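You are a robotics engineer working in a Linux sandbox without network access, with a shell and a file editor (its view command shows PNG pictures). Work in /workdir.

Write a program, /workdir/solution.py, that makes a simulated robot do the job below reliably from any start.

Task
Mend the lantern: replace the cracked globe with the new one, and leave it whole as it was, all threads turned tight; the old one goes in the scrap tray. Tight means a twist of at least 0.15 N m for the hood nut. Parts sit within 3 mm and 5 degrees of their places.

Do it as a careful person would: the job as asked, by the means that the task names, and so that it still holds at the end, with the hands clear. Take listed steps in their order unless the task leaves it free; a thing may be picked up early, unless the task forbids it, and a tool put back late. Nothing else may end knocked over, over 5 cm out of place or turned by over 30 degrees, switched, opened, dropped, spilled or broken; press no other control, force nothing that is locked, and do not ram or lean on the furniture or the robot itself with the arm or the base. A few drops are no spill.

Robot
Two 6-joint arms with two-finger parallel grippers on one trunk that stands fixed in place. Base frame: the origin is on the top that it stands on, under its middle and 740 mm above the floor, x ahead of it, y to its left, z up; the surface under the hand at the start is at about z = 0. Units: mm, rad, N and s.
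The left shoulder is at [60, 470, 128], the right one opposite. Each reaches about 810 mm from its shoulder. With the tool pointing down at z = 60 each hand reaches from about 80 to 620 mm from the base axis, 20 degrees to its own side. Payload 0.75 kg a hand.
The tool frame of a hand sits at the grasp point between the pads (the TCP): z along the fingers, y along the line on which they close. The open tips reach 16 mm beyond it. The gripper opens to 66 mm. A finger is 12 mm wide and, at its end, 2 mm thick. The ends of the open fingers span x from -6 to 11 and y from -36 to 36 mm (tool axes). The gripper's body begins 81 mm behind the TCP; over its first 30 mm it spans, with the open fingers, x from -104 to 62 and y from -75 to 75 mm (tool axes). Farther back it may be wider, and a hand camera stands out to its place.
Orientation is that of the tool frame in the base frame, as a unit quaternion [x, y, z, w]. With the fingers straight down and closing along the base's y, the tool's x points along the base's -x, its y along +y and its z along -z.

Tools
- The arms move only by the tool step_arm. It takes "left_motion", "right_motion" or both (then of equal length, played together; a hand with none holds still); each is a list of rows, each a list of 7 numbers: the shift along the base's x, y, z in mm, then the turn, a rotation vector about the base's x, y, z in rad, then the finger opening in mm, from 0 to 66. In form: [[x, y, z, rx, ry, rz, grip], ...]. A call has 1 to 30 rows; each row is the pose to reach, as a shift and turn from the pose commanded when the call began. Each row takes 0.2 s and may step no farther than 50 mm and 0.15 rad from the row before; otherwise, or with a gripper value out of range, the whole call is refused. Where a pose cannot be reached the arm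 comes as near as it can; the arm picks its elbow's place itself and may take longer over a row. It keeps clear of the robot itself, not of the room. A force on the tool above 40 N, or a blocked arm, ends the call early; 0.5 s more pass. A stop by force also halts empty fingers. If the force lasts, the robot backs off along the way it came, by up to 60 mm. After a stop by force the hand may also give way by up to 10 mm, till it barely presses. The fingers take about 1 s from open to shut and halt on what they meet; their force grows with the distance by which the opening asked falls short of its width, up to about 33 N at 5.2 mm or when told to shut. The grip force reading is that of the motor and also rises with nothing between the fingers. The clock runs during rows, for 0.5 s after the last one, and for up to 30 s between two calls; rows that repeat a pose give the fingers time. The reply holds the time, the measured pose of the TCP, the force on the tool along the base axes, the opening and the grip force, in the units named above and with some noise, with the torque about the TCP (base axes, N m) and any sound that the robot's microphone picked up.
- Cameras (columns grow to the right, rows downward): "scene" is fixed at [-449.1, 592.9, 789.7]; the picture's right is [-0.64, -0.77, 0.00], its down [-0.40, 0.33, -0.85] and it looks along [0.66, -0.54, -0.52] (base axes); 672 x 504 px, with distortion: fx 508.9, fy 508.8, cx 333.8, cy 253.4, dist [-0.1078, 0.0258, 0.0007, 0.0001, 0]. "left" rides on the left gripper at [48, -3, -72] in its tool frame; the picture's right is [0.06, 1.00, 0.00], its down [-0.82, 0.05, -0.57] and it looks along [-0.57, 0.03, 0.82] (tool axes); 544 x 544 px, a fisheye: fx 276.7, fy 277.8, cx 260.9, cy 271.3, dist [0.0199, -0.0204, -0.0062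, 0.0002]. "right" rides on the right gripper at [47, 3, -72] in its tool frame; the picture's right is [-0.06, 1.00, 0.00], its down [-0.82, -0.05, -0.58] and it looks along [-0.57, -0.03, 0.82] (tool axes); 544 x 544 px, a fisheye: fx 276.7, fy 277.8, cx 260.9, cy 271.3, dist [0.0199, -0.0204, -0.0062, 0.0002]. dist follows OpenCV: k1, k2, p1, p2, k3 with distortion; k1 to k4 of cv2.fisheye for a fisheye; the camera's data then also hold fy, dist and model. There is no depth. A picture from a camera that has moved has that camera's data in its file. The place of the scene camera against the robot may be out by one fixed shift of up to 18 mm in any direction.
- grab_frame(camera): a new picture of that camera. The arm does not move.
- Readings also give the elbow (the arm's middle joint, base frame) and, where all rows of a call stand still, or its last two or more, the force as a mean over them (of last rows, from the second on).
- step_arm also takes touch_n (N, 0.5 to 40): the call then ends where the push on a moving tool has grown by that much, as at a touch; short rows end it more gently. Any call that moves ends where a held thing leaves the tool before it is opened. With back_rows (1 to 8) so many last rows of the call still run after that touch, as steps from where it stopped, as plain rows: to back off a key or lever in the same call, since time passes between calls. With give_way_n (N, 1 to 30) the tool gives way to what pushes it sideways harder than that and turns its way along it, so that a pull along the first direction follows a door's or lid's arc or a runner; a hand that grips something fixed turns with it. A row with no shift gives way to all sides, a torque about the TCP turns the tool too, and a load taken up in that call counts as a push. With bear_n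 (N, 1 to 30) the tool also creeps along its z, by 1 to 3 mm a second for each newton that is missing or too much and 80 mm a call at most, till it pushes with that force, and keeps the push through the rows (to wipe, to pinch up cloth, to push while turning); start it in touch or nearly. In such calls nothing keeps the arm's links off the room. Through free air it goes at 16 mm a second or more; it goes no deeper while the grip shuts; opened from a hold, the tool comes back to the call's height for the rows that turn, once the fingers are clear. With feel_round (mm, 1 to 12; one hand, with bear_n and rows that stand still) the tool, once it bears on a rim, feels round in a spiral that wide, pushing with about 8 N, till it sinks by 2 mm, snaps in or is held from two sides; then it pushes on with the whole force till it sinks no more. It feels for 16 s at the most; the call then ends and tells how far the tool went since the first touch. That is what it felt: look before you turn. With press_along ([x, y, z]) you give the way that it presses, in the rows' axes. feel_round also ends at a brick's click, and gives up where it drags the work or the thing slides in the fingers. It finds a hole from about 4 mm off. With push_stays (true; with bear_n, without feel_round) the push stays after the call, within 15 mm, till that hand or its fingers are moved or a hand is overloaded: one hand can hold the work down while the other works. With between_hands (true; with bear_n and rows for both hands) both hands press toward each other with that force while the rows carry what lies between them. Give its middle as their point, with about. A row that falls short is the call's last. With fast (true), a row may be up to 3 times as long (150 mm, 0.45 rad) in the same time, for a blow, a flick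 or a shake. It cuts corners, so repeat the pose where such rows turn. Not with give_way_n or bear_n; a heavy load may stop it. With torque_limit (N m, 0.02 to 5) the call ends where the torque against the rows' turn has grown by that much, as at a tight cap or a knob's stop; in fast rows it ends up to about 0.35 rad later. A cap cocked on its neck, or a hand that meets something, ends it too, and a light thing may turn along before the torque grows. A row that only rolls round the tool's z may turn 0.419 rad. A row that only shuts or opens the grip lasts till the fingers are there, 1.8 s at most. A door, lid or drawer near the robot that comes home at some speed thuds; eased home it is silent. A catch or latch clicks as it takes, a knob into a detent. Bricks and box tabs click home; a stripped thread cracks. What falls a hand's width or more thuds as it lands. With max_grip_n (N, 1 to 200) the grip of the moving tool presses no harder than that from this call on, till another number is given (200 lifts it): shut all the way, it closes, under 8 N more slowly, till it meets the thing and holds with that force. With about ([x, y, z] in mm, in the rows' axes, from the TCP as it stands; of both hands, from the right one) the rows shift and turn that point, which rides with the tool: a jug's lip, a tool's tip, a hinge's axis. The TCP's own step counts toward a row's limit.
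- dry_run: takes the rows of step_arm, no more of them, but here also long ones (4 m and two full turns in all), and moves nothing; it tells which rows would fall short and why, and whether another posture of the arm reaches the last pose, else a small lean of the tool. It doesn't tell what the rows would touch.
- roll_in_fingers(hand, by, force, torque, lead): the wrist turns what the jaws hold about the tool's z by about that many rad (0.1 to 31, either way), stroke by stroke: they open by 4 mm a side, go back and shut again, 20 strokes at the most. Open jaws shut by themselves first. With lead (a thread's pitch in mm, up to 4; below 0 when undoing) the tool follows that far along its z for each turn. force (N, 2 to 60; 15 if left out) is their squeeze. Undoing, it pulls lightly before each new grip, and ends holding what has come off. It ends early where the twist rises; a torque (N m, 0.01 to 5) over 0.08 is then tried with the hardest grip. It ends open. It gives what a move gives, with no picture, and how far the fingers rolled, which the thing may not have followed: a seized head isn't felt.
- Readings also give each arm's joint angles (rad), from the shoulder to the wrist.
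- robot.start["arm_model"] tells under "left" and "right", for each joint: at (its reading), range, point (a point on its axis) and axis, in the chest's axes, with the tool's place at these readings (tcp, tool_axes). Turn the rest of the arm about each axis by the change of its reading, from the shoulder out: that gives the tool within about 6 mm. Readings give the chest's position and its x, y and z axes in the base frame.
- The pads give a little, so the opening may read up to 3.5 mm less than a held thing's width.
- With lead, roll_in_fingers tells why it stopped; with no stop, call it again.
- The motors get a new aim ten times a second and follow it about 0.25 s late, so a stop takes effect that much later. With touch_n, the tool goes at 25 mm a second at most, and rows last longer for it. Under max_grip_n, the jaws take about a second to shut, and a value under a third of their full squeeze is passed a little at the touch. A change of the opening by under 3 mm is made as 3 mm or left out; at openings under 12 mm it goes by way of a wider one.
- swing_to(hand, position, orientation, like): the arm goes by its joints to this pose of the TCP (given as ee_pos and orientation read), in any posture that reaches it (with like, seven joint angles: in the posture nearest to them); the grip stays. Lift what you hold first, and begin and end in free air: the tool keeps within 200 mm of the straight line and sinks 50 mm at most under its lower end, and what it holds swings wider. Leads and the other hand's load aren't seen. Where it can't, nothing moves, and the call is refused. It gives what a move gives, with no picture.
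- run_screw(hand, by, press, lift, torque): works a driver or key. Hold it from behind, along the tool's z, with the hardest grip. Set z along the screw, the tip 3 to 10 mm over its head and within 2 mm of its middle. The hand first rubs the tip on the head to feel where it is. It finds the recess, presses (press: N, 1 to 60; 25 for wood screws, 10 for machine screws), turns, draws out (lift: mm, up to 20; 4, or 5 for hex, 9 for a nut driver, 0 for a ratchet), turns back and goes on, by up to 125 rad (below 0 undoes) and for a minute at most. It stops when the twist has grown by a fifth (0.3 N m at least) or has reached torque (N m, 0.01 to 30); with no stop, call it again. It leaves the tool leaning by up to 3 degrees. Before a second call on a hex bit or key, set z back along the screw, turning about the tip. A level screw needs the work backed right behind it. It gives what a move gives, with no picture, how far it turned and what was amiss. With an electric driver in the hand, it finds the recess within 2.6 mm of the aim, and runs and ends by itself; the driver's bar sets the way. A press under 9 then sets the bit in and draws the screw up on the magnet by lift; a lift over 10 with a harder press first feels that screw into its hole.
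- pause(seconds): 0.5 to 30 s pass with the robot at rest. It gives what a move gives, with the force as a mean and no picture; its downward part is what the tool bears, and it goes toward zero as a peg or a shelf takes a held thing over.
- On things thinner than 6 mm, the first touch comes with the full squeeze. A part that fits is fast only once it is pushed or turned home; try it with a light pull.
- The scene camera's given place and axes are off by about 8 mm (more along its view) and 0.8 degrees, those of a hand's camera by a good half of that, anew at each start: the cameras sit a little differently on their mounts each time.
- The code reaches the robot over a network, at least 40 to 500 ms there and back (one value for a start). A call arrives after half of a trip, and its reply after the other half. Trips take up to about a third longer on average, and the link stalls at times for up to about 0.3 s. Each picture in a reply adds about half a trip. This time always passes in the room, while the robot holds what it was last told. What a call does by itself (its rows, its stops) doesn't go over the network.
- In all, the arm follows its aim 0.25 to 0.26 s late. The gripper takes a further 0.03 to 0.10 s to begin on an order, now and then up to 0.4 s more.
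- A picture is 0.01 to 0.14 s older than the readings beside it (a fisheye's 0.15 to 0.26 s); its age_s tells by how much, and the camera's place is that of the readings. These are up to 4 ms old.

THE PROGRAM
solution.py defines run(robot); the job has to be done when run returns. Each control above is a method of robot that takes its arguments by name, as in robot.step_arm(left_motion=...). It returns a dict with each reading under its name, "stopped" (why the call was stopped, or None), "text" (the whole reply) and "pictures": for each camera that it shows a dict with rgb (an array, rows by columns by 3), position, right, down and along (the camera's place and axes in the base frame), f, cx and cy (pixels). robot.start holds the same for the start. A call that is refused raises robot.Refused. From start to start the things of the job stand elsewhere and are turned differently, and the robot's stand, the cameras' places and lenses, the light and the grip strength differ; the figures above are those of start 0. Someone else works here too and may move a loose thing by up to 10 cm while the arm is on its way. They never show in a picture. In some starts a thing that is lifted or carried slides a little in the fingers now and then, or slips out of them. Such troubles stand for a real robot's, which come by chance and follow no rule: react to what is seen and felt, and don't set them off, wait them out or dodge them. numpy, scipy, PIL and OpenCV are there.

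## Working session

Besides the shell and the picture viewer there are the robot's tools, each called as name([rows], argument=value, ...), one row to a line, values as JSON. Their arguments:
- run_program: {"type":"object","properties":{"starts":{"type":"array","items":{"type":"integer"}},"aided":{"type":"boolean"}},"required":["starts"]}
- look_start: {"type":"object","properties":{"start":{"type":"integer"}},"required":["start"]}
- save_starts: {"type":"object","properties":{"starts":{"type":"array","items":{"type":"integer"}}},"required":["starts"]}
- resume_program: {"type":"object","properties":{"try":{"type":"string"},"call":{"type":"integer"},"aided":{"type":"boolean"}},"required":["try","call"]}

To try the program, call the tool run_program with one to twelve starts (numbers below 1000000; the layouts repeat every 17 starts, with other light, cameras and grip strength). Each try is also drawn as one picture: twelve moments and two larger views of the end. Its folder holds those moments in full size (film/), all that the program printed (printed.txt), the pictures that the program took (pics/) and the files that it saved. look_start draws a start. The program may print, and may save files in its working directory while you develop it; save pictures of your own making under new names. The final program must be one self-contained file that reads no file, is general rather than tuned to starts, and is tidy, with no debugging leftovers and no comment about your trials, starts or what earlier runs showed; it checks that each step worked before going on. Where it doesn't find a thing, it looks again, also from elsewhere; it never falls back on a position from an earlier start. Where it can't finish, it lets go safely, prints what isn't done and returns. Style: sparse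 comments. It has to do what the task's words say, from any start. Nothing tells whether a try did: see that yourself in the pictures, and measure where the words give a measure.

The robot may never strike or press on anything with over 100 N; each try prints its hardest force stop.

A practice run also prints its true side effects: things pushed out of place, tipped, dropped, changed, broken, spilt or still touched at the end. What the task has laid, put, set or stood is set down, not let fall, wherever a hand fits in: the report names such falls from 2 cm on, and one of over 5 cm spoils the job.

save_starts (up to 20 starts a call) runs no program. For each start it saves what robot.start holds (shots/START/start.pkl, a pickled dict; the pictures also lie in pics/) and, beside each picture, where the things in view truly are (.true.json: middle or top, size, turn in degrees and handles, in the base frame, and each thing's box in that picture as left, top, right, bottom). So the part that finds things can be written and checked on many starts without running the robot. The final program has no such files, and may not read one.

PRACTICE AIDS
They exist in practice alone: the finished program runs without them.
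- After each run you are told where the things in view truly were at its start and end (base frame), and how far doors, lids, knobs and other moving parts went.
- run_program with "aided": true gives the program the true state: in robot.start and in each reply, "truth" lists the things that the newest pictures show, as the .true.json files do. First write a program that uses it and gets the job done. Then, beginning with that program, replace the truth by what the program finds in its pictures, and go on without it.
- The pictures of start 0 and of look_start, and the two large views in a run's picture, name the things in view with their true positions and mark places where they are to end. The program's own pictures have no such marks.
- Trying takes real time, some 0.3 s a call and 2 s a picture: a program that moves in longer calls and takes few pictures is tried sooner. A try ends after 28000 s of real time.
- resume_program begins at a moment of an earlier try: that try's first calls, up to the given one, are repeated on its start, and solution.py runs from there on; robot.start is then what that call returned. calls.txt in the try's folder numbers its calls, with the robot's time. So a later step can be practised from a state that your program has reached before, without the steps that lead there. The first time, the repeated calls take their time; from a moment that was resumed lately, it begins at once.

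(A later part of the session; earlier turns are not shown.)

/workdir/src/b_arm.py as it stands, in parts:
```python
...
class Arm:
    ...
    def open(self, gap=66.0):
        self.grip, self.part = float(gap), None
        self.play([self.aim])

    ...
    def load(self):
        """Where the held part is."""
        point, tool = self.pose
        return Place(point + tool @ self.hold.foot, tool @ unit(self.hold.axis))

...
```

run_program(starts=[5,1,6], aided=true)

```text
start 5: the program ran to its end; ended at 348 s after 187 calls; force stops 0; side effects: none; picture: runs/015_start5/film.png
truly, at the start (base frame, mm): canister lantern middle [256.0, -134.0, 118.0], turned -68.0 degrees; new globe middle [82.0, -221.0, 35.0], turned -15.0 degrees; lantern hood middle [243.0, -139.0, 206.0], turned -68.0 degrees; hood nut middle [243.0, -139.0, 232.0], turned -68.0 degrees; cracked globe middle [243.0, -139.0, 159.0], turned -68.0 degrees; scrap tray top [287.0, 79.0, 4.0], turned -122.0 degrees; leaflet middle [463.0, -509.0, 133.0], turned -93.0 degrees
truly, at the end (base frame, mm): canister lantern middle [253.0, -138.0, 118.0], turned -63.0 degrees; new globe middle [82.0, -221.0, 35.0], turned -15.0 degrees; lantern hood middle [411.0, -199.0, 16.0], turned -87.0 degrees; hood nut middle [254.0, -317.0, 10.0], turned -103.0 degrees; cracked globe middle [241.0, -145.0, 159.0], turned -63.0 degrees; scrap tray top [287.0, 79.0, 4.0], turned -122.0 degrees; leaflet middle [463.0, -509.0, 133.0], turned -93.0 degrees; scrap tray middle [287.0, 79.0, 14.0], turned -122.0 degrees
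FAILED Trouble('the lantern does not stay in place')
sim 348 real 513 calls 187 views 39

start 1: the program ran to its end; ended at 53 s after 27 calls; force stops 0; side effects: hood nut is still touched; picture: runs/015_start1/film.png
truly, at the start (base frame, mm): canister lantern middle [266.0, -38.0, 118.0], turned -66.0 degrees; new globe middle [60.0, -262.0, 35.0], turned -72.0 degrees; lantern hood middle [253.0, -44.0, 206.0], turned -66.0 degrees; hood nut middle [253.0, -44.0, 232.0], turned -66.0 degrees; cracked globe middle [253.0, -44.0, 159.0], turned -66.0 degrees; scrap tray top [206.0, 161.0, 4.0], turned -93.0 degrees; leaflet middle [419.0, -385.0, 133.0], turned -82.0 degrees
truly, at the end (base frame, mm): canister lantern middle [266.0, -38.0, 118.0], turned -66.0 degrees; new globe middle [60.0, -262.0, 35.0], turned -72.0 degrees; lantern hood middle [253.0, -44.0, 206.0], turned -66.0 degrees; hood nut middle [253.0, -44.0, 232.0], turned -66.0 degrees; cracked globe middle [254.0, -44.0, 159.0], turned -66.0 degrees; scrap tray top [206.0, 161.0, 4.0], turned -93.0 degrees; scrap tray middle [206.0, 161.0, 14.0], turned -93.0 degrees; leaflet middle [419.0, -385.0, 133.0], turned -82.0 degrees
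FAILED Trouble('the nut is not between the fingers')
sim 53 real 60 calls 27 views 9

start 6: the program ran to its end; ended at 80 s after 44 calls; force stops 0; side effects: none; picture: runs/015_start6/film.png
truly, at the start (base frame, mm): canister lantern middle [252.0, -222.0, 118.0], turned -108.0 degrees; new globe middle [469.0, -336.0, 35.0], turned 136.0 degrees; lantern hood middle [238.0, -218.0, 206.0], turned -108.0 degrees; hood nut middle [238.0, -218.0, 232.0], turned -108.0 degrees; cracked globe middle [238.0, -218.0, 159.0], turned -108.0 degrees; scrap tray top [216.0, 54.0, 4.0], turned -13.0 degrees
truly, at the end (base frame, mm): canister lantern middle [268.0, -240.0, 118.0], turned -95.0 degrees; new globe middle [469.0, -336.0, 35.0], turned 136.0 degrees; lantern hood middle [254.0, -239.0, 206.0], turned -94.0 degrees; hood nut middle [254.0, -239.0, 233.0], turned -83.0 degrees; cracked globe middle [254.0, -240.0, 159.0], turned -95.0 degrees; scrap tray top [216.0, 54.0, 4.0], turned -13.0 degrees; scrap tray middle [216.0, 54.0, 14.0], turned -13.0 degrees
FAILED Trouble('the nut is not between the fingers')
sim 80 real 101 calls 44 views 11
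```

```bash
cd /workdir; cut -c1-215 runs/015_start6/trace.txt | grep -v "> travel" | head -75
```

```text
   0.0 > survey 
   2.8   follow r goal [ 330.4 -397.5  350. ] t0 r0.00 off [-0.7  0.1  9.4] rot [ 0.2 -0.3 -0.3] trim [0. 0. 0.] gap 65.9 F [1.5, 1.0, 4.1] Tz -0.12 #1
   5.3   follow r goal [ 257.9 -272.   350. ] t0 r0.00 off [-0.7 -0.9  8.1] rot [ 0.6 -0.1 -0.6] trim [0. 0. 0.] gap 65.9 F [-0.5, -0.3, 0.1] Tz -0.04 #3
   7.5   follow r goal [ 146.4 -203.7  350. ] t0 r0.00 off [ 0.1 -0.6  8. ] rot [ 0.6  0.  -0.6] trim [0. 0. 0.] gap 65.9 F [-0.3, -2.0, 0.0] Tz -0.02 #5
   7.5  mount [ 44.6   3.3 -67.7] 0.86
   7.5  find v0 HOODED_KIND Fit([ 242.9 -198.6    0.5] tilt[-0.6 -2.4] [0.4  0.88 0.  ] n57)
   7.5  take_bearing r slack [ 1.3 -2.1  0.1] rise 5.5 lantern [ 242.1 -211.5] true [238.0, -218.0, 159.0] tilt 0
   7.5  find v1 HOODED_KIND Fit([ 240.8 -212.9    7.7] tilt[-1.  -0.6] [0.6  0.97 0.  ] n102)
   7.5  take_bearing r slack [ 2.  -1.8 -2.2] rise -0.8 lantern [ 232.7 -216.5] true [238.0, -218.0, 159.0] tilt 0
   7.5  find v2 HOODED_KIND Fit([ 238.5 -215.8    1. ] tilt[-1.4  0.3] [0.58 0.88 0.  ] n93)
   7.5  take_bearing r slack [ 2.2 -1.1 -1.9] rise -0.9 lantern [ 231.6 -215. ] true [238.0, -218.0, 159.0] tilt 0
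   7.5  find v0 GLOBE_KIND Fit([ 466.1 -327.6  -10.5] tilt[ 0.2 -0.9] [1.   0.14] n37)
   7.5  find_tray v0 (0.50,[204.  70.   0.]) true [216.0, 54.0, 14.0] tilt 0
   7.5  find v1 GLOBE_KIND Fit([ 444.5 -327.6   10.1] tilt[ 7.2 -0.3] [0.93 0.19] n19)
   7.5  find_tray v1 (0.29,[532. -34.   0.]) true [216.0, 54.0, 14.0] tilt 0
   7.5  find v2 GLOBE_KIND Fit([ 478.5 -334.3  -16.6] tilt[-2.5  0.7] [1.   0.12] n28)
   7.5  find_tray v2 (0.80,[200.  54.   0.]) true [216.0, 54.0, 14.0] tilt 0
   7.5  > park R 
  15.4    follow r goal [ 307.5 -435.2  360. ] t0 r0.00 off [1.6 0.4 7. ] rot [0.4 0.3 0.2] trim [0. 0. 0.] gap 65.9 F [5.0, 0.7, 5.8] Tz 0.15 #7
  17.1   follow l goal [330.4 397.5 350. ] t0 r0.00 off [-0.2  0.9  6.2] rot [-0.1  0.2  0.1] trim [0. 0. 0.] gap 65.9 F [-0.5, 0.5, 0.1] Tz 0.04 #8
  19.6   follow l goal [257.9 272.  350. ] t0 r0.00 off [-1.8  0.5  5.4] rot [ 0.1  0.1 -0.2] trim [0. 0. 0.] gap 65.9 F [-2.3, 4.3, -5.6] Tz -0.11 #10
  21.9   follow l goal [146.4 203.7 350. ] t0 r0.00 off [-0.2  0.4  5.8] rot [ 0.   0.6 -0. ] trim [0. 0. 0.] gap 65.9 F [0.2, 5.9, -5.1] Tz -0.04 #12
  21.9  mount [ 52.5  -3.  -80.1] 0.87
  21.9  find v3 HOODED_KIND None
  21.9  find v4 HOODED_KIND None
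  21.9  find v5 HOODED_KIND Fit([ 224.9 -187.6  -13.3] tilt[ 3.8 -5.3] [0.5  1.   0.57] n44)
  21.9  take_bearing l slack [-4.9  2.4 -1. ] rise -17.7 lantern [ 263.4 -214.9] true [238.0, -218.0, 159.0] tilt 0
  21.9  find v3 GLOBE_KIND None
  21.9  find_tray v3 (0.77,[240.  62.   0.]) true [216.0, 54.0, 14.0] tilt 0
  21.9  find v4 GLOBE_KIND Fit([ 509.3 -345.7    1.2] tilt[-1.1  0.8] [1. 0.] n15)
  21.9  find_tray v4 (0.87,[236.  54.   0.]) true [216.0, 54.0, 14.0] tilt 0
  21.9  find v5 GLOBE_KIND Fit([ 514.2 -347.     2.5] tilt[-0.6  1.9] [0.96 0.  ] n23)
  21.9  find_tray v5 (0.87,[232.  54.   0.]) true [216.0, 54.0, 14.0] tilt 0
  21.9  > park L 
  29.4    follow l goal [307.5 435.2 360. ] t0 r0.00 off [ 2.9 -1.2  5.8] rot [-0.3  0.4 -0. ] trim [0. 0. 0.] gap 65.9 F [5.4, -0.8, 5.1] Tz -0.02 #14
  29.4 > unscrew 
  29.4  > bring_in_reach R 
  29.4  > over_nut R 
  30.3   open r goal [ 307.5 -435.2  360. ] t0 r0.00 off [1.  0.1 6.4] rot [0.2 0.3 0.1] trim [0. 0. 0.] gap 46.1 F [4.3, 1.2, 5.8] Tz -0.03 #15
  30.3   > face_lantern R (0,0,290) 0 4 
  33.5     follow r goal [ 231.6 -215.   305. ] t0 r0.00 off [-1.3 -0.9  7.3] rot [ 0.5 -0.2 -0.7] trim [0. 0. 0.] gap 46.1 F [1.4, 1.3, 3.2] Tz -0.01 #16
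  33.5    > settle [ 231.6 -215.   290. ] 0.00 {'within': 2.8}
  35.3     follow r goal [ 231.6 -215.   290. ] t0 r0.00 off [1.6 1.2 3.7] rot [ 0.3  0.7 -0.1] trim [0. 0. 0.] gap 46.1 F [3.9, 6.6, 5.0] Tz -0.13 #17
  35.3    find v6 HOODED_KIND Fit([ 228.9 -217.     2.7] tilt[1.  0.5] [0.63 1.   0.  ] n144)
  35.3    take_bearing r slack [ 1.6 -1.4 -1.8] rise -3.1 lantern [ 233.2 -214.7] true [238.0, -218.0, 159.0] tilt 0
  35.3   > face_lantern R (0,0,245.00) 0 
  37.0     follow r goal [ 233.2 -214.7  260. ] t0 r0.00 off [0.4 1.3 1.4] rot [0.2 0.7 0. ] trim [0. 0. 0.] gap 46.1 F [3.7, 7.4, 3.7] Tz -0.1 #19
  37.0    > settle [ 233.2 -214.7  245. ] 0.00 {'within': 0.7}
  38.8     follow r goal [ 233.2 -214.7  245. ] t0 r0.00 off [0.3 1.8 1.3] rot [ 0.4  0.4 -0.1] trim [0. 0. 0.] gap 46.1 F [3.1, 6.8, 3.8] Tz -0.11 #20
  40.5     follow r goal [ 233.2 -214.7  245. ] t0 r0.00 off [ 0.3 -0.1 -0.4] rot [0.1 0.3 0.1] trim [-0.2 -1.7 -1.2] gap 46.1 F [4.2, 5.7, 3.4] Tz -0.06 #21
  40.5    find v7 HOODED_KIND None
  40.5    > seek_lantern R 
  44.4      follow r goal [ 330.4 -397.5  350. ] t0 r0.00 off [ 0.5 -0.7  1.3] rot [0.1 0.8 0.7] trim [-0.2 -1.7 -1.2] gap 46.1 F [-2.1, -0.9, -5.4] Tz 0.08 #23
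  44.4     find v8 HOODED_KIND Fit([ 231.4 -209.8   -6.5] tilt[ 0.6 -0.9] [0.49 0.83 0.  ] n57)
  44.4     take_bearing r slack [ 1.5 -1.7 -2. ] rise 2.6 lantern [ 233.6 -213.8] true [238.0, -218.0, 159.0] tilt 0
  48.0     follow r goal [ 233.6 -213.8  260. ] t0 r0.00 off [ 0.3 -1.7 -0.1] rot [-0.1  0.1 -0.2] trim [-0.2 -1.7 -1.2] gap 46.1 F [4.3, 4.8, 4.7] Tz -0.02 #25
  48.0    > settle [ 233.6 -213.8  245. ] 0.00 {'within': 0.7}
  49.8     follow r goal [ 233.6 -213.8  245. ] t0 r0.00 off [-0.6 -0.4 -0.4] rot [-0.2  0.5  0.3] trim [-0.2 -1.7 -1.2] gap 46.1 F [3.2, 6.9, 3.6] Tz -0.12 #26
  51.6     follow r goal [ 233.6 -213.8  245. ] t0 r0.00 off [0.3 0.5 0.2] rot [ 0.1 -0.3  0.3] trim [ 0.3 -1.3 -0.8] gap 46.1 F [2.7, 5.7, 3.0] Tz 0.05 #27
  51.6    find v9 HOODED_KIND Fit([ 234.5 -215.7    5.9] tilt[-0.3  0.3] [0.2  0.82 0.  ] n117)
  51.6    take_bearing r slack [ 1.4 -1.3 -2.1] rise -3.1 lantern [ 233.2 -214.6] true [238.0, -218.0, 159.0] tilt 0
  51.6    > settle [ 233.2 -214.6  245. ] 0.00 {'within': 0.7}
  53.6     follow r goal [ 233.2 -214.6  245. ] t0 r0.00 off [0.5 0.9 0.6] rot [ 0.1 -0.   0.4] trim [ 0.3 -1.3 -0.8] gap 46.1 F [3.5, 5.4, 4.4] Tz 0.09 #29
  55.4     follow r goal [ 233.2 -214.6  245. ] t0 r0.00 off [ 0.2 -1.   0.2] rot [ 0.  -0.4 -0.5] trim [-0.1 -2.2 -1.3] gap 46.1 F [3.7, 6.6, 4.6] Tz -0.01 #30
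  57.1     follow r goal [ 233.2 -214.6  245. ] t0 r0.00 off [-0.2 -0.1 -0.6] rot [ 0.1 -0.  -0.1] trim [-0.3 -1.3 -1.4] gap 46.1 F [3.2, 5.6, 3.3] Tz -0.08 #31
  57.1    find v10 HOODED_KIND Fit([ 235.1 -211.7   -0.4] tilt[-0.5 -0.9] [0.2  0.83 0.  ] n120)
  57.1    take_bearing r slack [ 1.9 -1.3 -2. ] rise -2.9 lantern [ 233.  -215.1] true [238.0, -218.0, 159.0] tilt 0
  59.4  roll r goal [ 233.2 -214.6  245. ] t0 r2.75 off [-3.9 -1.6 -1.2] rot [-1.1  1.7  0.4] trim [-0.3 -1.3 -1.4] gap 46.1 F [-4.2, -6.3, -4.5] Tz 0.08 #33
  61.0  shut r goal [ 233.2 -214.6  245. ] t0 r2.75 off [-4.4 -1.6 -1. ] rot [-1.   1.9 -0.2] trim [-0.3 -1.3 -1.4] gap 23.7 F [-3.1, -5.6, 0.4] Tz 0.05 #34
  64.9  roll r goal [ 233.2 -214.6  245. ] t0 r-2.75 off [-4.9 -0.7  1.2] rot [-0.3  1.9 -0.8] trim [-0.3 -1.3 -1.4] gap 23.4 F [-3.3, -5.2, 0.0] Tz -0.13 #36
  66.0  open r goal [ 233.2 -214.6  245. ] t0 r-2.75 off [-4.2 -1.3 -0. ] rot [-0.6  2.1 -0.5] trim [-0.3 -1.3 -1.4] gap 46.4 F [-2.5, -4.1, -3.5] Tz -0.06 #37
  70.0  roll r goal [ 233.2 -214.6  245. ] t0 r2.75 off [-3.7 -0.7 -0.8] rot [-1.   1.6  0.6] trim [-0.3 -1.3 -1.4] gap 46.4 F [-3.8, -4.7, -3.6] Tz 0.09 #39
  71.7  shut r goal [ 233.2 -214.6  245. ] t0 r2.75 off [-3.6 -0.2 -0.5] rot [-0.8  1.7  0.1] trim [-0.3 -1.3 -1.4] gap 21.8 F [-2.4, -3.2, 1.0] Tz -0.01 #40
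  74.0  !! step_arm stopped in row 6 (right hand): the held thing left the tool; the commanded pose is now the measured one None
  74.0  roll r goal [ 231.6 -215.3  247.1] t-0 r0.51 off [0. 0. 0.] rot [-0.2 -0.   0. ] trim [-0.3 -1.3 -1.4] gap 0.0 F [0.0, 0.6, 2.5] Tz -0.07 #41
```

```bash
cd /workdir; cut -c1-215 runs/015_start1/trace.txt | grep -v "> travel" | sed -n '32,62p'
```

```text
  24.2  find_tray v5 (0.85,[212. 166.   0.]) true [206.0, 161.0, 14.0] tilt 0
  24.2  > park L 
  31.9    follow l goal [307.4 435.1 360. ] t0 r0.00 off [ 3.1 -1.6  6.6] rot [0.  0.  0.1] trim [0. 0. 0.] gap 66.1 F [6.1, -1.5, 6.7] Tz 0.04 #14
  31.9 > unscrew 
  31.9  > bring_in_reach R 
  31.9  > over_nut R 
  33.2   open r goal [ 307.4 -435.3  360. ] t0 r0.00 off [ 1.2 -1.4  8.9] rot [0.9 0.2 0. ] trim [0. 0. 0.] gap 45.8 F [3.3, 0.3, 1.6] Tz -0.07 #15
  33.2   > face_lantern R (0,0,290) 0 4 
  37.2     follow r goal [255.2 -40.3 305. ] t4 r0.00 off [-2.1 -0.4  9.6] rot [ 0.8  0.7 -0. ] trim [0. 0. 0.] gap 45.8 F [-4.6, -11.8, -8.4] Tz 0.11 #16
  37.2    > settle [255.2 -40.3 290. ] 0.07 {'within': 2.8}
  39.1     follow r goal [255.2 -40.3 290. ] t4 r0.00 off [1.7 3.3 3. ] rot [0.9 1.1 0.4] trim [0. 0. 0.] gap 45.8 F [6.1, 15.1, 8.7] Tz 0.04 #17
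  41.0     follow r goal [255.2 -40.3 290. ] t4 r0.00 off [0.6 0.4 0. ] rot [0.3 0.2 0.1] trim [-1.5 -3.  -2.7] gap 45.8 F [6.3, 15.2, 7.7] Tz 0.05 #18
  41.0    find v6 HOODED_KIND Fit([248.7 -47.3  10.6] tilt[1.2 0.5] [0.67 1.   0.  ] n153)
  41.0    take_bearing r slack [-0.6  1.5 -0.7] rise -2.3 lantern [254.1 -44.7] true [253.0, -44.0, 159.0] tilt 0
  41.0    > settle [254.1 -44.7 290. ] 0.03 {'within': 2.8}
  43.3     follow r goal [254.1 -44.7 290. ] t2 r0.00 off [ 1.1 -0.6  0.2] rot [ 0.   0.4 -0.4] trim [-1.5 -3.  -2.7] gap 45.8 F [6.4, 14.9, 8.1] Tz -0.11 #20
  43.3    find v7 HOODED_KIND Fit([254.2 -45.    0.8] tilt[0.  0.1] [0.62 1.   0.  ] n142)
  43.3    take_bearing r slack [-0.7  1.5 -0.8] rise -2.7 lantern [254.2 -44.6] true [253.0, -44.0, 159.0] tilt 0
  43.3   > face_lantern R (0,0,245.00) 0 
  45.1     follow r goal [254.2 -44.6 260. ] t0 r0.00 off [-0.2 -1.3 -1.2] rot [ 0.   0.3 -0.5] trim [-1.5 -3.  -2.7] gap 45.8 F [6.7, 15.6, 7.4] Tz 0.01 #22
  45.1    > settle [254.2 -44.6 245. ] 0.00 {'within': 0.7}
  47.0     follow r goal [254.2 -44.6 245. ] t0 r0.00 off [-0.8  0.4 -1.1] rot [ 0.1  0.3 -0.2] trim [-1.5 -3.  -2.7] gap 45.8 F [5.7, 13.1, 6.2] Tz -0.05 #23
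  48.8     follow r goal [254.2 -44.6 245. ] t0 r0.00 off [ 0.4 -0.1  0.6] rot [ 0.  -0.2  0.1] trim [-0.8 -3.4 -1.7] gap 45.8 F [5.6, 14.0, 6.6] Tz 0.01 #24
  48.8    find v8 HOODED_KIND Fit([253.5 -44.5   0.4] tilt[ 0.2 -0.1] [0.74 0.87 0.  ] n141)
  48.8    take_bearing r slack [-0.6  1.4 -0.7] rise -3.0 lantern [254.2 -44.9] true [253.0, -44.0, 159.0] tilt 0
  51.3  roll r goal [254.2 -44.6 245. ] t0 r2.75 off [-4.4 -4.4  6.2] rot [-2.1  0.5  0.4] trim [-0.8 -3.4 -1.7] gap 45.8 F [-3.4, -10.3, -5.9] Tz 0.05 #26
  53.4  !! step_arm stopped in row 1 (right hand): the held thing left the tool; the commanded pose is now the measured one None
  53.4  shut r goal [250.9 -46.8 255.3] t0 r2.74 off [0. 0. 0.] rot [-2.1 -0.  -0. ] trim [-0.8 -3.4 -1.7] gap 0.0 F [1.0, 5.0, 3.7] Tz -0.05 #27
  53.4 Traceback (most recent call last):
  File "solution.py", line 1140, in run
    try: real_run(Rec(robot))
```

```bash
cd /workdir; python3 - <<'EOF'
import pickle,numpy as np
np.set_printoptions(precision=3,suppress=True)
st=pickle.load(open('shots/1/start.pkl','rb'))
for h in('right','left'):
    m=st['arm_model'][h]; P=np.array(m['point']);A=np.array(m['axis']); T=np.array(m['tool_axes'])
    print(m['range'],T,A[-1]); d=np.array(m['tcp'])-P[-1]; print('tcp off axis',T@(d-A[-1]*(d@A[-1])))
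EOF
grep -E " (roll|shut|open) " runs/015_start5/trace.txt | cut -c1-190 | head -36
```

```text
[[-3.05433, 3.05433], [-1.81514, 1.22173], [0.0, 0.0], [0.03491, 3.10669], [-3.05433, 3.05433], [-1.8326, 2.19911], [-3.05433, 3.05433]] [[-1.    -0.004  0.013]
 [-0.004  1.    -0.015]
 [-0.013 -0.016 -1.   ]] [-0.014 -0.016 -1.   ]
tcp off axis [-0.021 -0.018 -0.003]
[[-3.05433, 3.05433], [-1.81514, 1.22173], [0.0, 0.0], [0.03491, 3.10669], [-3.05433, 3.05433], [-1.8326, 2.19911], [-3.05433, 3.05433]] [[-1.     0.002  0.018]
 [ 0.002  1.     0.002]
 [-0.018  0.002 -1.   ]] [ 0.019 -0.002  1.   ]
tcp off axis [-0.067  0.039  0.005]
  31.6   open r goal [ 307.7 -435.2  360. ] t0 r0.00 off [1.4 0.  5.6] rot [-0.1  0.2  0.1] trim [0. 0. 0.] gap 46.0 F [3.0, 1.4, 1.9] Tz -0.08 #15
  52.9  roll r goal [ 237.4 -132.3  245. ] t0 r2.75 off [-4.1 -2.   2.1] rot [-1.2  0.8  0.6] trim [-1.6 -1.5 -0. ] gap 46.0 F [-3.7, -5.9, -4.7] Tz 0.07 #28
  54.8  shut r goal [ 237.4 -132.3  245. ] t0 r2.75 off [-2.9 -2.   2.1] rot [-1.1  0.7 -0. ] trim [-1.6 -1.5 -0. ] gap 23.7 F [0.3, -1.5, -0.1] Tz 0.04 #29
  58.9  roll r goal [ 237.4 -132.3  245. ] t0 r-2.75 off [-5.5  0.9  2.4] rot [-0.1  1.2 -0.6] trim [-1.6 -1.5 -0. ] gap 23.7 F [-5.2, -7.5, 0.4] Tz -0.08 #31
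  60.1  open r goal [ 237.4 -132.3  245. ] t0 r-2.75 off [-5.  -0.6  2.5] rot [-0.6  1.1 -0.4] trim [-1.6 -1.5 -0. ] gap 45.5 F [-3.4, -7.0, -3.4] Tz 0.0 #32
  64.5  roll r goal [ 237.4 -132.3  245. ] t0 r2.75 off [-4.3 -1.4  2.8] rot [-1.1  0.9  0.4] trim [-1.6 -1.5 -0. ] gap 45.5 F [-1.6, -4.9, -2.8] Tz 0.1 #34
  66.3  shut r goal [ 237.4 -132.3  245. ] t0 r2.75 off [-3.4 -0.2  2.8] rot [-0.9  0.6  0.1] trim [-1.6 -1.5 -0. ] gap 23.9 F [-1.6, -2.7, 0.2] Tz 0.11 #35
  70.4  roll r goal [ 237.4 -132.3  245. ] t0 r-2.75 off [-3.8  0.2  3.3] rot [-0.1  0.6 -0.8] trim [-1.6 -1.5 -0. ] gap 24.2 F [-3.4, -4.7, -0.2] Tz -0.11 #37
  71.5  open r goal [ 237.4 -132.3  245. ] t0 r-2.75 off [-3.9 -0.8  3.2] rot [-0.4  0.7 -0.4] trim [-1.6 -1.5 -0. ] gap 46.0 F [-3.8, -5.2, -2.6] Tz -0.1 #38
  75.6  roll r goal [ 237.4 -132.3  245. ] t0 r2.75 off [-4.2 -2.5  2.1] rot [-0.9  0.8  0.6] trim [-1.6 -1.5 -0. ] gap 46.0 F [-2.7, -6.3, -3.2] Tz 0.06 #40
  77.3  shut r goal [ 237.4 -132.3  245. ] t0 r2.75 off [-3.6 -0.6  2.5] rot [-0.9  0.6 -0. ] trim [-1.6 -1.5 -0. ] gap 23.9 F [-2.3, -2.1, 0.4] Tz -0.03 #41
  81.4  roll r goal [ 237.4 -132.3  245. ] t0 r-2.75 off [-3.2 -0.1  3.1] rot [-0.1  0.7 -0.5] trim [-1.6 -1.5 -0. ] gap 23.2 F [-3.6, -5.3, 0.3] Tz -0.07 #43
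  82.5  open r goal [ 237.4 -132.3  245. ] t0 r-2.75 off [-3.7 -0.7  3.3] rot [-0.3  0.9 -0.1] trim [-1.6 -1.5 -0. ] gap 46.2 F [-1.3, -3.8, -1.5] Tz -0.02 #44
  86.6  roll r goal [ 237.4 -132.3  245. ] t0 r2.75 off [-4.3 -1.5  1.3] rot [-0.9  0.8  0.7] trim [-1.6 -1.5 -0. ] gap 46.2 F [-1.9, -6.7, -3.7] Tz 0.04 #46
  88.3  shut r goal [ 237.4 -132.3  245. ] t0 r2.75 off [-4.5 -0.4  1.1] rot [-0.8  1.  -0.1] trim [-1.6 -1.5 -0. ] gap 23.5 F [-1.3, -3.0, 0.0] Tz 0.15 #47
  92.4  roll r goal [ 237.4 -132.3  245. ] t0 r-2.75 off [-5.2  0.5  2. ] rot [-0.2  1.2 -0.7] trim [-1.6 -1.5 -0. ] gap 23.2 F [-4.4, -7.6, -0.3] Tz -0.1 #49
  93.6  open r goal [ 237.4 -132.3  245. ] t0 r-2.75 off [-3.9  0.1  2.3] rot [-0.5  0.9 -0.2] trim [-1.6 -1.5 -0. ] gap 46.2 F [-2.4, -2.7, -1.8] Tz -0.04 #50
  97.8  roll r goal [ 237.4 -132.3  245. ] t0 r2.75 off [-4.1 -2.3  2.5] rot [-1.2  0.8  0.7] trim [-1.6 -1.5 -0. ] gap 46.2 F [-2.8, -5.5, -3.1] Tz 0.08 #52
  99.7  shut r goal [ 237.4 -132.3  245. ] t0 r2.75 off [-4.7 -0.7  2.6] rot [-1.1  0.9 -0. ] trim [-1.6 -1.5 -0. ] gap 23.9 F [-0.5, -2.8, 0.8] Tz 0.08 #53
 103.9  roll r goal [ 237.4 -132.3  245. ] t0 r-2.75 off [-4.4 -0.8  3. ] rot [-0.3  1.1 -1.1] trim [-1.6 -1.5 -0. ] gap 23.9 F [-4.2, -7.3, 0.3] Tz -0.1 #55
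 105.1  open r goal [ 237.4 -132.3  245. ] t0 r-2.75 off [-2.8 -1.   2.9] rot [-0.4  0.6 -0.5] trim [-1.6 -1.5 -0. ] gap 46.0 F [-0.7, -0.2, 1.1] Tz -0.08 #56
 109.4  roll r goal [ 237.4 -132.3  245. ] t0 r2.75 off [-4.  -1.8  2.1] rot [-0.9  0.7  0.7] trim [-1.6 -1.5 -0. ] gap 46.0 F [-2.7, -5.6, -3.6] Tz 0.04 #58
 111.1  shut r goal [ 237.4 -132.3  245. ] t0 r2.75 off [-4.2 -0.7  2.1] rot [-0.8  0.9  0.1] trim [-1.6 -1.5 -0. ] gap 24.2 F [0.4, -0.3, 2.1] Tz 0.0 #59
 115.3  roll r goal [ 237.4 -132.3  245. ] t0 r-2.75 off [-4.1 -0.9  3. ] rot [ 0.   0.9 -0.7] trim [-1.6 -1.5 -0. ] gap 24.2 F [-4.4, -6.0, -0.1] Tz -0.09 #61
 116.4  open r goal [ 237.4 -132.3  245. ] t0 r-2.75 off [-4.1 -1.8  2.8] rot [-0.3  1.1 -0.4] trim [-1.6 -1.5 -0. ] gap 46.0 F [-2.8, -6.6, -4.6] Tz 0.05 #62
 120.8  roll r goal [ 237.4 -132.3  245. ] t0 r2.75 off [-4.4 -2.6  2.1] rot [-1.2  0.8  0.4] trim [-1.6 -1.5 -0. ] gap 46.0 F [-3.2, -6.5, -3.8] Tz 0.06 #64
 122.6  shut r goal [ 237.4 -132.3  245. ] t0 r2.75 off [-4.6 -1.1  2.1] rot [-1.1  0.9 -0. ] trim [-1.6 -1.5 -0. ] gap 23.5 F [-0.8, -1.8, 0.7] Tz 0.09 #65
 126.7  roll r goal [ 237.4 -132.3  245. ] t0 r-2.75 off [-3.8 -1.2  2.9] rot [-0.3  0.9 -1.1] trim [-1.6 -1.5 -0. ] gap 23.2 F [-1.9, -4.6, 0.3] Tz -0.04 #67
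 128.0  open r goal [ 237.4 -132.3  245. ] t0 r-2.75 off [-3.7 -2.5  2.7] rot [-0.6  1.1 -0.7] trim [-1.6 -1.5 -0. ] gap 46.2 F [-3.1, -7.0, -4.9] Tz -0.1 #68
 132.1  roll r goal [ 237.4 -132.3  245. ] t0 r2.75 off [-4.  -2.8  0.2] rot [-1.   1.   0.4] trim [-1.6 -1.5 -0. ] gap 46.2 F [-1.6, -4.5, -2.9] Tz 0.05 #70
 133.9  shut r goal [ 237.4 -132.3  245. ] t0 r2.75 off [-4.1 -1.1  1.9] rot [-1.1  0.9  0. ] trim [-1.6 -1.5 -0. ] gap 23.7 F [-0.5, -1.1, 0.8] Tz -0.02 #71
 138.1  roll r goal [ 237.4 -132.3  245. ] t0 r-2.75 off [-4.3 -0.6  2.1] rot [-0.2  1.  -0.6] trim [-1.6 -1.5 -0. ] gap 23.7 F [-4.2, -7.4, 0.4] Tz -0.06 #73
 139.3  open r goal [ 237.4 -132.3  245. ] t0 r-2.75 off [-3.2 -0.7  2.1] rot [-0.2  0.8 -0.3] trim [-1.6 -1.5 -0. ] gap 45.8 F [0.8, -0.2, 0.6] Tz 0.02 #74
 141.4  roll r goal [ 237.4 -132.3  245. ] t0 r0.00 off [-0.2 -0.7 -0.9] rot [-0.1 -0.3  0.8] trim [-1.6 -1.5 -0. ] gap 45.8 F [4.7, 7.5, 4.2] Tz 0.08 #75
 142.3    open r goal [ 237.4 -132.3  245. ] t0 r0.00 off [-0.7 -0.6 -1. ] rot [-0.2 -0.1  0. ] trim [-1.6 -1.5 -0. ] gap 45.8 F [4.7, 7.5, 3.8] Tz 0.1 #76
 157.4    shut r goal [ 236.8 -136.1  246. ] t0 r0.00 off [-0.8 -0.5 -0.8] rot [0. 0. 0.] trim [-1.8 -2.1 -0.6] gap 23.2 F [3.3, 7.2, 1.6] Tz -0.05 #86
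```

```bash
cd /workdir; awk '$1>140' runs/015_start5/trace.txt | grep -v "> travel" | grep -v "> settle" | sed -e 's/ F \[.*//' | cut -c1-170 | head -120
```

```text
 141.4  roll r goal [ 237.4 -132.3  245. ] t0 r0.00 off [-0.2 -0.7 -0.9] rot [-0.1 -0.3  0.8] trim [-1.6 -1.5 -0. ] gap 45.8
 141.4 > lay_nut_aside 
 141.4  > lay_aside nut 
 141.4   > tilt_with R nut 
 141.4   tilt_with 0.00
 141.4   > lift_off R nut 0.00 
 142.3    open r goal [ 237.4 -132.3  245. ] t0 r0.00 off [-0.7 -0.6 -1. ] rot [-0.2 -0.1  0. ] trim [-1.6 -1.5 -0. ] gap 45.8
 142.3    > face_lantern R (0,0,270.00) 0.00 
 143.7      follow r goal [ 237.7 -132.8  285. ] t0 r0.00 off [-4.2 -0.1  3.9] rot [-0.2 -0.8  0.1] trim [-1.6 -1.5 -0. ] gap 45.8
 145.6      follow r goal [ 237.7 -132.8  270. ] t0 r0.00 off [0.4 0.3 0.4] rot [-0.1 -0.   0.2] trim [-1.6 -1.5 -0. ] gap 45.8
 145.6     find v9 HOODED_KIND Fit([ 234.5 -136.4    0.1] tilt[0.6 0. ] [0.69 0.92 0.  ] n143)
 145.6     take_bearing r slack [ 2.2 -0.1 -1.3] rise -3.1 lantern [ 236.8 -136.1] true [241.0, -143.0, 159.0] tilt 0
 147.8      follow r goal [ 236.8 -136.1  270. ] t0 r0.00 off [0.7 0.5 0.2] rot [ 0.  -0.1  0.1] trim [-1.6 -1.5 -0. ] gap 45.8
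 149.7      follow r goal [ 236.8 -136.1  270. ] t0 r0.00 off [-0.3 -0.6  0. ] rot [-0.1  0.2 -0.2] trim [-2.2 -2.  -0.3] gap 45.8
 151.5      follow r goal [ 236.8 -136.1  270. ] t0 r0.00 off [-0.2  0.7  0.3] rot [ 0.  -0.1  0.2] trim [-1.9 -1.5 -0.3] gap 45.8
 153.4      follow r goal [ 236.8 -136.1  270. ] t0 r0.00 off [ 0.4 -0.2 -0.2] rot [ 0.1  0.  -0. ] trim [-1.8 -2.1 -0.6] gap 45.8
 153.4     find v10 HOODED_KIND Fit([ 236.3 -136.    -0.1] tilt[ 0.2 -0.1] [0.76 0.91 0.  ] n142)
 153.4     take_bearing r slack [ 2.2 -0.1 -1.3] rise -3.0 lantern [ 236.9 -136.2] true [241.0, -143.0, 159.0] tilt 0
 155.6    follow r goal [ 236.8 -136.1  246. ] t0 r0.00 off [-0.6 -0.3 -0.7] rot [0. 0. 0.] trim [-1.8 -2.1 -0.6] gap 45.8
 157.4    shut r goal [ 236.8 -136.1  246. ] t0 r0.00 off [-0.8 -0.5 -0.8] rot [0. 0. 0.] trim [-1.8 -2.1 -0.6] gap 23.2
 157.4    > draw 270.00 
 159.3     follow r goal [ 236.8 -136.1  256. ] t0 r0.00 off [-2.7 -0.4 -2.9] rot [0.  0.3 0. ] trim [-1.8 -2.1 -0.6] gap 23.2
 160.8     follow r goal [ 236.8 -136.1  270. ] t0 r0.00 off [-2.9 -0.6  2.5] rot [ 0.  -0.4 -0. ] trim [ 0.4 -2.1 -0.6] gap 23.2
 160.8    check_hold v11 Fit([ 234.4 -141.2  258.6] tilt[-0.9 -0.8] [0.59] n26) hold [ 2.9  0.3 13.9] [  0.7   0.4 -57.3]
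 160.8   > room_for R 
 160.8   room_for [ 248. -316.    0.]
 160.8   > set_down R [ 248. -316.    0.] 
 166.1     follow r goal [ 250.6 -314.3   63.9] t1 r0.00 off [-4.8 -1.2 -4.9] rot [-0.2 -1.3 -0.2] trim [-1.8 -2.1 -0.6] gap 23.2
 166.1    check_hold v12 Fit([ 245.4 -319.7   45.3] tilt[-2.6 -0.8] [0.82] n36) hold [ 3.3  0.2 13.5] [ -0.    0.9 -57.3]
 168.1     follow r goal [ 250.7 -314.1   29.5] t0 r0.00 off [-4.1 -0.8 -5.1] rot [-0.1 -1.4  0.1] trim [-1.8 -2.1 -0.6] gap 23.2
 170.0     follow r goal [ 250.7 -314.1   29.5] t0 r0.00 off [-0.3 -0.  -1.1] rot [-0.  -0.3  0. ] trim [ 1.9 -1.4  3.9] gap 23.2
 171.4    follow r goal [ 250.7 -314.1   23.5] t0 r0.00 off [-0.6 -0.1 -0.7] rot [-0.  -0.3  0. ] trim [ 1.9 -1.4  3.9] gap 23.2
 172.9    follow r goal [ 250.7 -314.1   19.5] t0 r0.00 off [-0.5 -0.1 -0.8] rot [-0.  -0.3  0. ] trim [ 1.9 -1.4  3.9] gap 23.2
 174.4    follow r goal [ 250.7 -314.1   15.5] t0 r0.00 off [-0.3 -0.2  1.7] rot [-0.  -0.3  0. ] trim [ 1.9 -1.4  3.9] gap 23.2
 175.8    follow r goal [ 250.7 -314.1   11.5] t0 r0.00 off [ 1.2 -0.2  2.9] rot [-0.1 -0.8  0. ] trim [ 1.9 -1.4  3.9] gap 23.2
 176.9    follow r goal [ 250.7 -314.1   14.1] t0 r0.00 off [ 1.2 -0.2  0.3] rot [-0.1 -0.8  0. ] trim [ 1.9 -1.4  3.9] gap 23.0
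 178.1    open r goal [ 250.7 -314.1   14.1] t0 r0.00 off [-0.  -6.1 -0.5] rot [-0.5 -0.2 -0.5] trim [ 1.9 -1.4  3.9] gap 45.3
 180.4    follow r goal [ 250.7 -314.1   70. ] t0 r0.00 off [-5.3 -2.3 -6.7] rot [-0.1  1.5 -0.4] trim [ 1.9 -1.4  3.9] gap 46.0
 180.4 > lay_hood_aside 
 180.4  > lay_aside hood 
 180.4   > tilt_with R hood 
 180.4   tilt_with 0.00
 180.4   > lift_off R hood 0.00 
 181.4    open r goal [ 250.7 -314.1   70. ] t0 r0.00 off [-4.4 -2.2 -4.9] rot [-0.1  0.9 -0.4] trim [ 1.9 -1.4  3.9] gap 58.2
 181.4    > face_lantern R (0,0,295) 0.00 4 
 185.9      follow r goal [ 236.9 -136.2  310. ] t0 r0.00 off [ 0.6 -3.3 10.4] rot [ 0.   0.7 -0.6] trim [ 1.9 -1.4  3.9] gap 58.2
 187.7      follow r goal [ 236.9 -136.2  295. ] t0 r0.00 off [4.6 0.9 5.5] rot [ 0.   1.4 -0.1] trim [ 1.9 -1.4  3.9] gap 58.2
 189.6      follow r goal [ 236.9 -136.2  295. ] t0 r0.00 off [ 0.  -1.3  1.3] rot [ 0.1  0.1 -0.3] trim [-2.2 -2.3 -1. ] gap 58.2
 189.6     find v13 HOODED_KIND Fit([ 237.1 -137.1   -0.1] tilt[-0.2 -0.1] [0.65 1.   0.  ] n135)
 189.6     take_bearing r slack [ 2.2 -0.1 -1.3] rise -3.0 lantern [ 236.4 -137.4] true [241.0, -144.0, 159.0] tilt 0
 189.6    > face_lantern R (0,0,244.00) 0.00 
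 191.5      follow r goal [ 236.4 -137.4  259. ] t0 r0.00 off [-1.1 -1.1 -0.5] rot [ 0.1  0.2 -0.3] trim [-2.2 -2.3 -1. ] gap 58.2
 193.3      follow r goal [ 236.4 -137.4  244. ] t0 r0.00 off [-1.4  0.1 -1.4] rot [ 0.  -0.2  0. ] trim [-2.2 -2.3 -1. ] gap 58.2
 195.2      follow r goal [ 236.4 -137.4  244. ] t0 r0.00 off [0.  0.  0.5] rot [0.1 0.1 0. ] trim [-1.  -2.3  0.2] gap 58.2
 195.2     find v14 HOODED_KIND Fit([ 236.3 -137.1   -0.1] tilt[-0.  -0.2] [0.69 1.   0.  ] n173)
 195.2     take_bearing r slack [ 2.3 -0.1 -1.3] rise -2.9 lantern [ 236.2 -138. ] true [241.0, -144.0, 159.0] tilt 0
 197.4    follow r goal [ 236.4 -137.4  223. ] t0 r0.00 off [-0.4 -0.1  0.2] rot [0.  0.2 0. ] trim [-1.  -2.3  0.2] gap 58.2
 199.3    shut r goal [ 236.4 -137.4  223. ] t0 r0.00 off [-0.9 -0.5 -0.5] rot [-0.1  0.4  0. ] trim [-1.  -2.3  0.2] gap 35.2
 199.3    > draw 285.00 
 201.1     follow r goal [ 236.4 -137.4  233. ] t0 r0.00 off [-2.1 -0.5 -3.2] rot [-0.1  0.6  0. ] trim [-1.  -2.3  0.2] gap 35.2
 203.0     follow r goal [ 236.4 -137.4  253. ] t0 r0.00 off [-1.9 -0.5  1.5] rot [-0.1  0.1  0. ] trim [ 0.7 -2.3  0.2] gap 35.2
 204.9     follow r goal [ 236.4 -137.4  285. ] t0 r0.00 off [-0.3 -0.6  4.4] rot [-0.1 -0.1  0. ] trim [ 2.2 -2.3  0.2] gap 35.2
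 204.9    check_hold v15 Fit([ 236.8 -137.9  257. ] tilt[-0.4 -0.1] [0.95 0.92] n107) hold [ 0.   0.1 32.4] [  0.2   0.1 -57.3]
 204.9   > room_for R 
 204.9   room_for [ 408. -196.    0.]
 204.9   > set_down R [ 408. -196.    0.] 
 209.9     follow r goal [ 408.2 -196.    82.4] t-0 r0.00 off [-4.4 -0.6  4.6] rot [-0.  -1.   0.1] trim [-1.  -2.3  0.2] gap 35.2
 209.9    check_hold v16 Fit([ 405.5 -198.9   55. ] tilt[-0.6 -1. ] [0.96 0.  ] n99) hold [-0.  0. 32.] [  0.3  -0.4 -57.3]
 211.9     follow r goal [ 408.1 -195.9   48. ] t-0 r0.00 off [-4.1 -0.4  4.6] rot [ 0.  -1.   0.2] trim [-1.  -2.3  0.2] gap 35.2
 213.8     follow r goal [ 408.1 -195.9   48. ] t-0 r0.00 off [ 0.  -0.1  0.1] rot [0.  0.1 0.2] trim [ 2.7 -2.  -3.9] gap 35.2
 215.2    follow r goal [ 408.1 -195.9   42. ] t-0 r0.00 off [-0.5 -0.2 -0. ] rot [0.1 0.1 0.2] trim [ 2.7 -2.  -3.9] gap 35.2
 216.7    follow r goal [ 408.1 -195.9   38. ] t-0 r0.00 off [-0.4 -0.2 -0. ] rot [0.1 0.1 0.2] trim [ 2.7 -2.  -3.9] gap 35.2
 218.1    follow r goal [ 408.1 -195.9   34. ] t-0 r0.00 off [-0.3 -0.1  0.2] rot [0.  0.  0.1] trim [ 2.7 -2.  -3.9] gap 35.2
 219.6    follow r goal [ 408.1 -195.9   30. ] t-0 r0.00 off [ 0.3 -0.2  3.2] rot [-0.  -0.1  0.1] trim [ 2.7 -2.  -3.9] gap 35.2
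 220.6    follow r goal [ 408.1 -195.9   32.2] t-0 r0.00 off [ 0.3 -0.2  1. ] rot [-0.  -0.1  0.1] trim [ 2.7 -2.  -3.9] gap 35.2
 221.9    open r goal [ 408.1 -195.9   32.2] t-0 r0.00 off [-0.5 -0.3  0.4] rot [0.  0.  0.1] trim [ 2.7 -2.  -3.9] gap 58.2
 224.2    follow r goal [ 408.1 -195.9   82. ] t-0 r0.00 off [ -4.5  -0.5 -13.9] rot [-0.   2.  -0.1] trim [ 2.7 -2.  -3.9] gap 58.2
 224.2 > scrap_old_globe 
 224.2  > park R 
 229.0    follow r goal [ 307.7 -435.2  360. ] t0 r0.00 off [ 5.4 -0.6  1.1] rot [-0.   0.4 -0.1] trim [ 2.7 -2.  -3.9] gap 58.2
 229.0  > tilt_with L cracked globe [316.  74.   0.] 
 229.0  tilt_with 0.87
 229.0  > lift_off L cracked globe 0.87 
 229.9   open l goal [307.7 435.2 360. ] t0 r0.00 off [0.3 0.  7.1] rot [ 0.2  0.1 -0.1] trim [0. 0. 0.] gap 66.0
 229.9   > face_lantern L (-90,0,240) 0.87 4 
 235.5     follow l goal [251.1 -57.6 255. ] t50 r0.00 off [ 0.   1.2 -1.4] rot [0.  0.8 0.1] trim [0. 0. 0.] gap 66.0
 237.4     follow l goal [251.1 -57.6 240. ] t50 r0.00 off [ 0.8  0.6 -4.4] rot [-0.1  0.7  0.3] trim [0. 0. 0.] gap 66.0
 237.4    find v17 BARE_KIND Fit([ 231.  -162.2   -0.6] tilt[3.5 3.6] [0.59 0.65 0.76] n107)
 237.4    take_bearing l slack [ 0.  -0.2  5.2] rise 2.4 lantern [ 240.  -147.1] true [241.0, -145.0, 159.0] tilt 0
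 240.6     follow l goal [214.8 -60.7 255. ] t50 r0.00 off [ 1.1  1.7 -6.4] rot [0.3 1.  0.3] trim [0. 0. 0.] gap 66.0
 242.4     follow l goal [214.8 -60.7 240. ] t50 r0.00 off [ 0.6  0.4 -2.8] rot [-0.   0.7  0.2] trim [0. 0. 0.] gap 66.0
 242.4    find v18 BARE_KIND Fit([ 239.9 -144.    -0.5] tilt[ 0.1 -0.7] [0.52 0.59 0.81] n102)
 242.4    take_bearing l slack [-0.4 -0.5  5.6] rise 2.2 lantern [ 240.  -146.8] true [241.0, -145.0, 159.0] tilt 0
 244.6   follow l goal [ 240.  -146.8  255. ] t50 r0.00 off [-1.8  0.5 -1.4] rot [-0.1  1.  -0.1] trim [0. 0. 0.] gap 66.0
 244.6   > face_lantern L (0,0,216.00) 0.87 
 245.9     follow l goal [ 240.  -146.8  231. ] t50 r0.00 off [-0.3  0.6  1.7] rot [ 0.   0.6 -0.1] trim [0. 0. 0.] gap 66.0
 247.7     follow l goal [ 240.  -146.8  216. ] t50 r0.00 off [ 1.   1.6 -7. ] rot [0.1 1.1 0.2] trim [0. 0. 0.] gap 66.0
 249.6     follow l goal [ 240.  -146.8  216. ] t50 r0.00 off [ 0.7 -0.  -5.4] rot [0.1 0.7 0.3] trim [-0.9 -1.5  6.3] gap 66.0
 251.4     follow l goal [ 240.  -146.8  216. ] t50 r0.00 off [-0.   0.8 -1.6] rot [ 0.  -0.1  0.1] trim [-1.5 -1.4 11.2] gap 66.0
 253.3     follow l goal [ 240.  -146.8  216. ] t50 r0.00 off [0.4 0.4 3.4] rot [-0.1 -0.1  0.1] trim [-1.5 -2.2 12.7] gap 66.0
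 253.3    find v19 BARE_KIND None
 253.3    > seek_lantern L 
 260.0      follow l goal [330.6 397.5 350. ] t0 r0.00 off [ 1.9 -3.7 15.8] rot [-0.5 -1.4 -1.3] trim [-1.8 -2.5  9.7] gap 66.0
 260.0     find v20 BARE_KIND None
 262.8      follow l goal [258.1 272.  350. ] t0 r0.00 off [ 0.2 -1.5 15.4] rot [-0.6 -1.3 -0.6] trim [-1.8 -2.5  9.7] gap 66.0
 262.8     find v21 BARE_KIND None
 265.3      follow l goal [146.6 203.7 350. ] t0 r0.00 off [ 0.7 -1.7 15.1] rot [-0.6 -1.2 -0.6] trim [-1.8 -2.5  9.7] gap 66.0
 265.3     find v22 BARE_KIND Fit([ 251.8 -164.   -10.1] tilt[-0.2  0.1] [0.73 0.62 0.88] n56)
 265.3     take_bearing l slack [-0.6 -0.7  5.9] rise 9.4 lantern [ 248.3 -164.9] true [241.0, -145.0, 159.0] tilt 0
 270.3     follow l goal [ 248.3 -164.9  231. ] t50 r0.00 off [ 0.1 -0.6 -3.8] rot [-0.1  0.7 -0.4] trim [-1.8 -2.5  9.7] gap 66.0
 272.2     follow l goal [ 248.3 -164.9  216. ] t50 r0.00 off [ 0.2 -0.4 -3.8] rot [ 0.2  0.7 -0.2] trim [-1.8 -2.5  9.7] gap 66.0
 274.1     follow l goal [ 248.3 -164.9  216. ] t50 r0.00 off [-0.2 -1.  -0. ] rot [-0.1 -0.2 -0.1] trim [-2.  -2.1 13.1] gap 66.0
 275.9     follow l goal [ 248.3 -164.9  216. ] t50 r0.00 off [-0.5  1.   2.1] rot [0.2 0.  0. ] trim [-1.8 -1.2 13.1] gap 66.0
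 277.8     follow l goal [ 248.3 -164.9  216. ] t50 r0.00 off [-0.5 -0.1  1.9] rot [-0.1 -0.1  0.2] trim [-1.4 -2.1 11.2] gap 66.0
 277.8    find v23 BARE_KIND None
 277.8    > seek_lantern L 
 284.5      follow l goal [330.6 397.5 350. ] t0 r0.00 off [ 2.5 -3.6 15.3] rot [-0.5 -1.5 -1.1] trim [-0.9 -2.   9.5] gap 66.0
 284.5     find v24 BARE_KIND None
 287.3      follow l goal [258.1 272.  350. ] t0 r0.00 off [ 1.4 -0.8 14.9] rot [-0.6 -1.6 -0.4] trim [-0.9 -2.   9.5] gap 66.0
 287.3     find v25 BARE_KIND None
```

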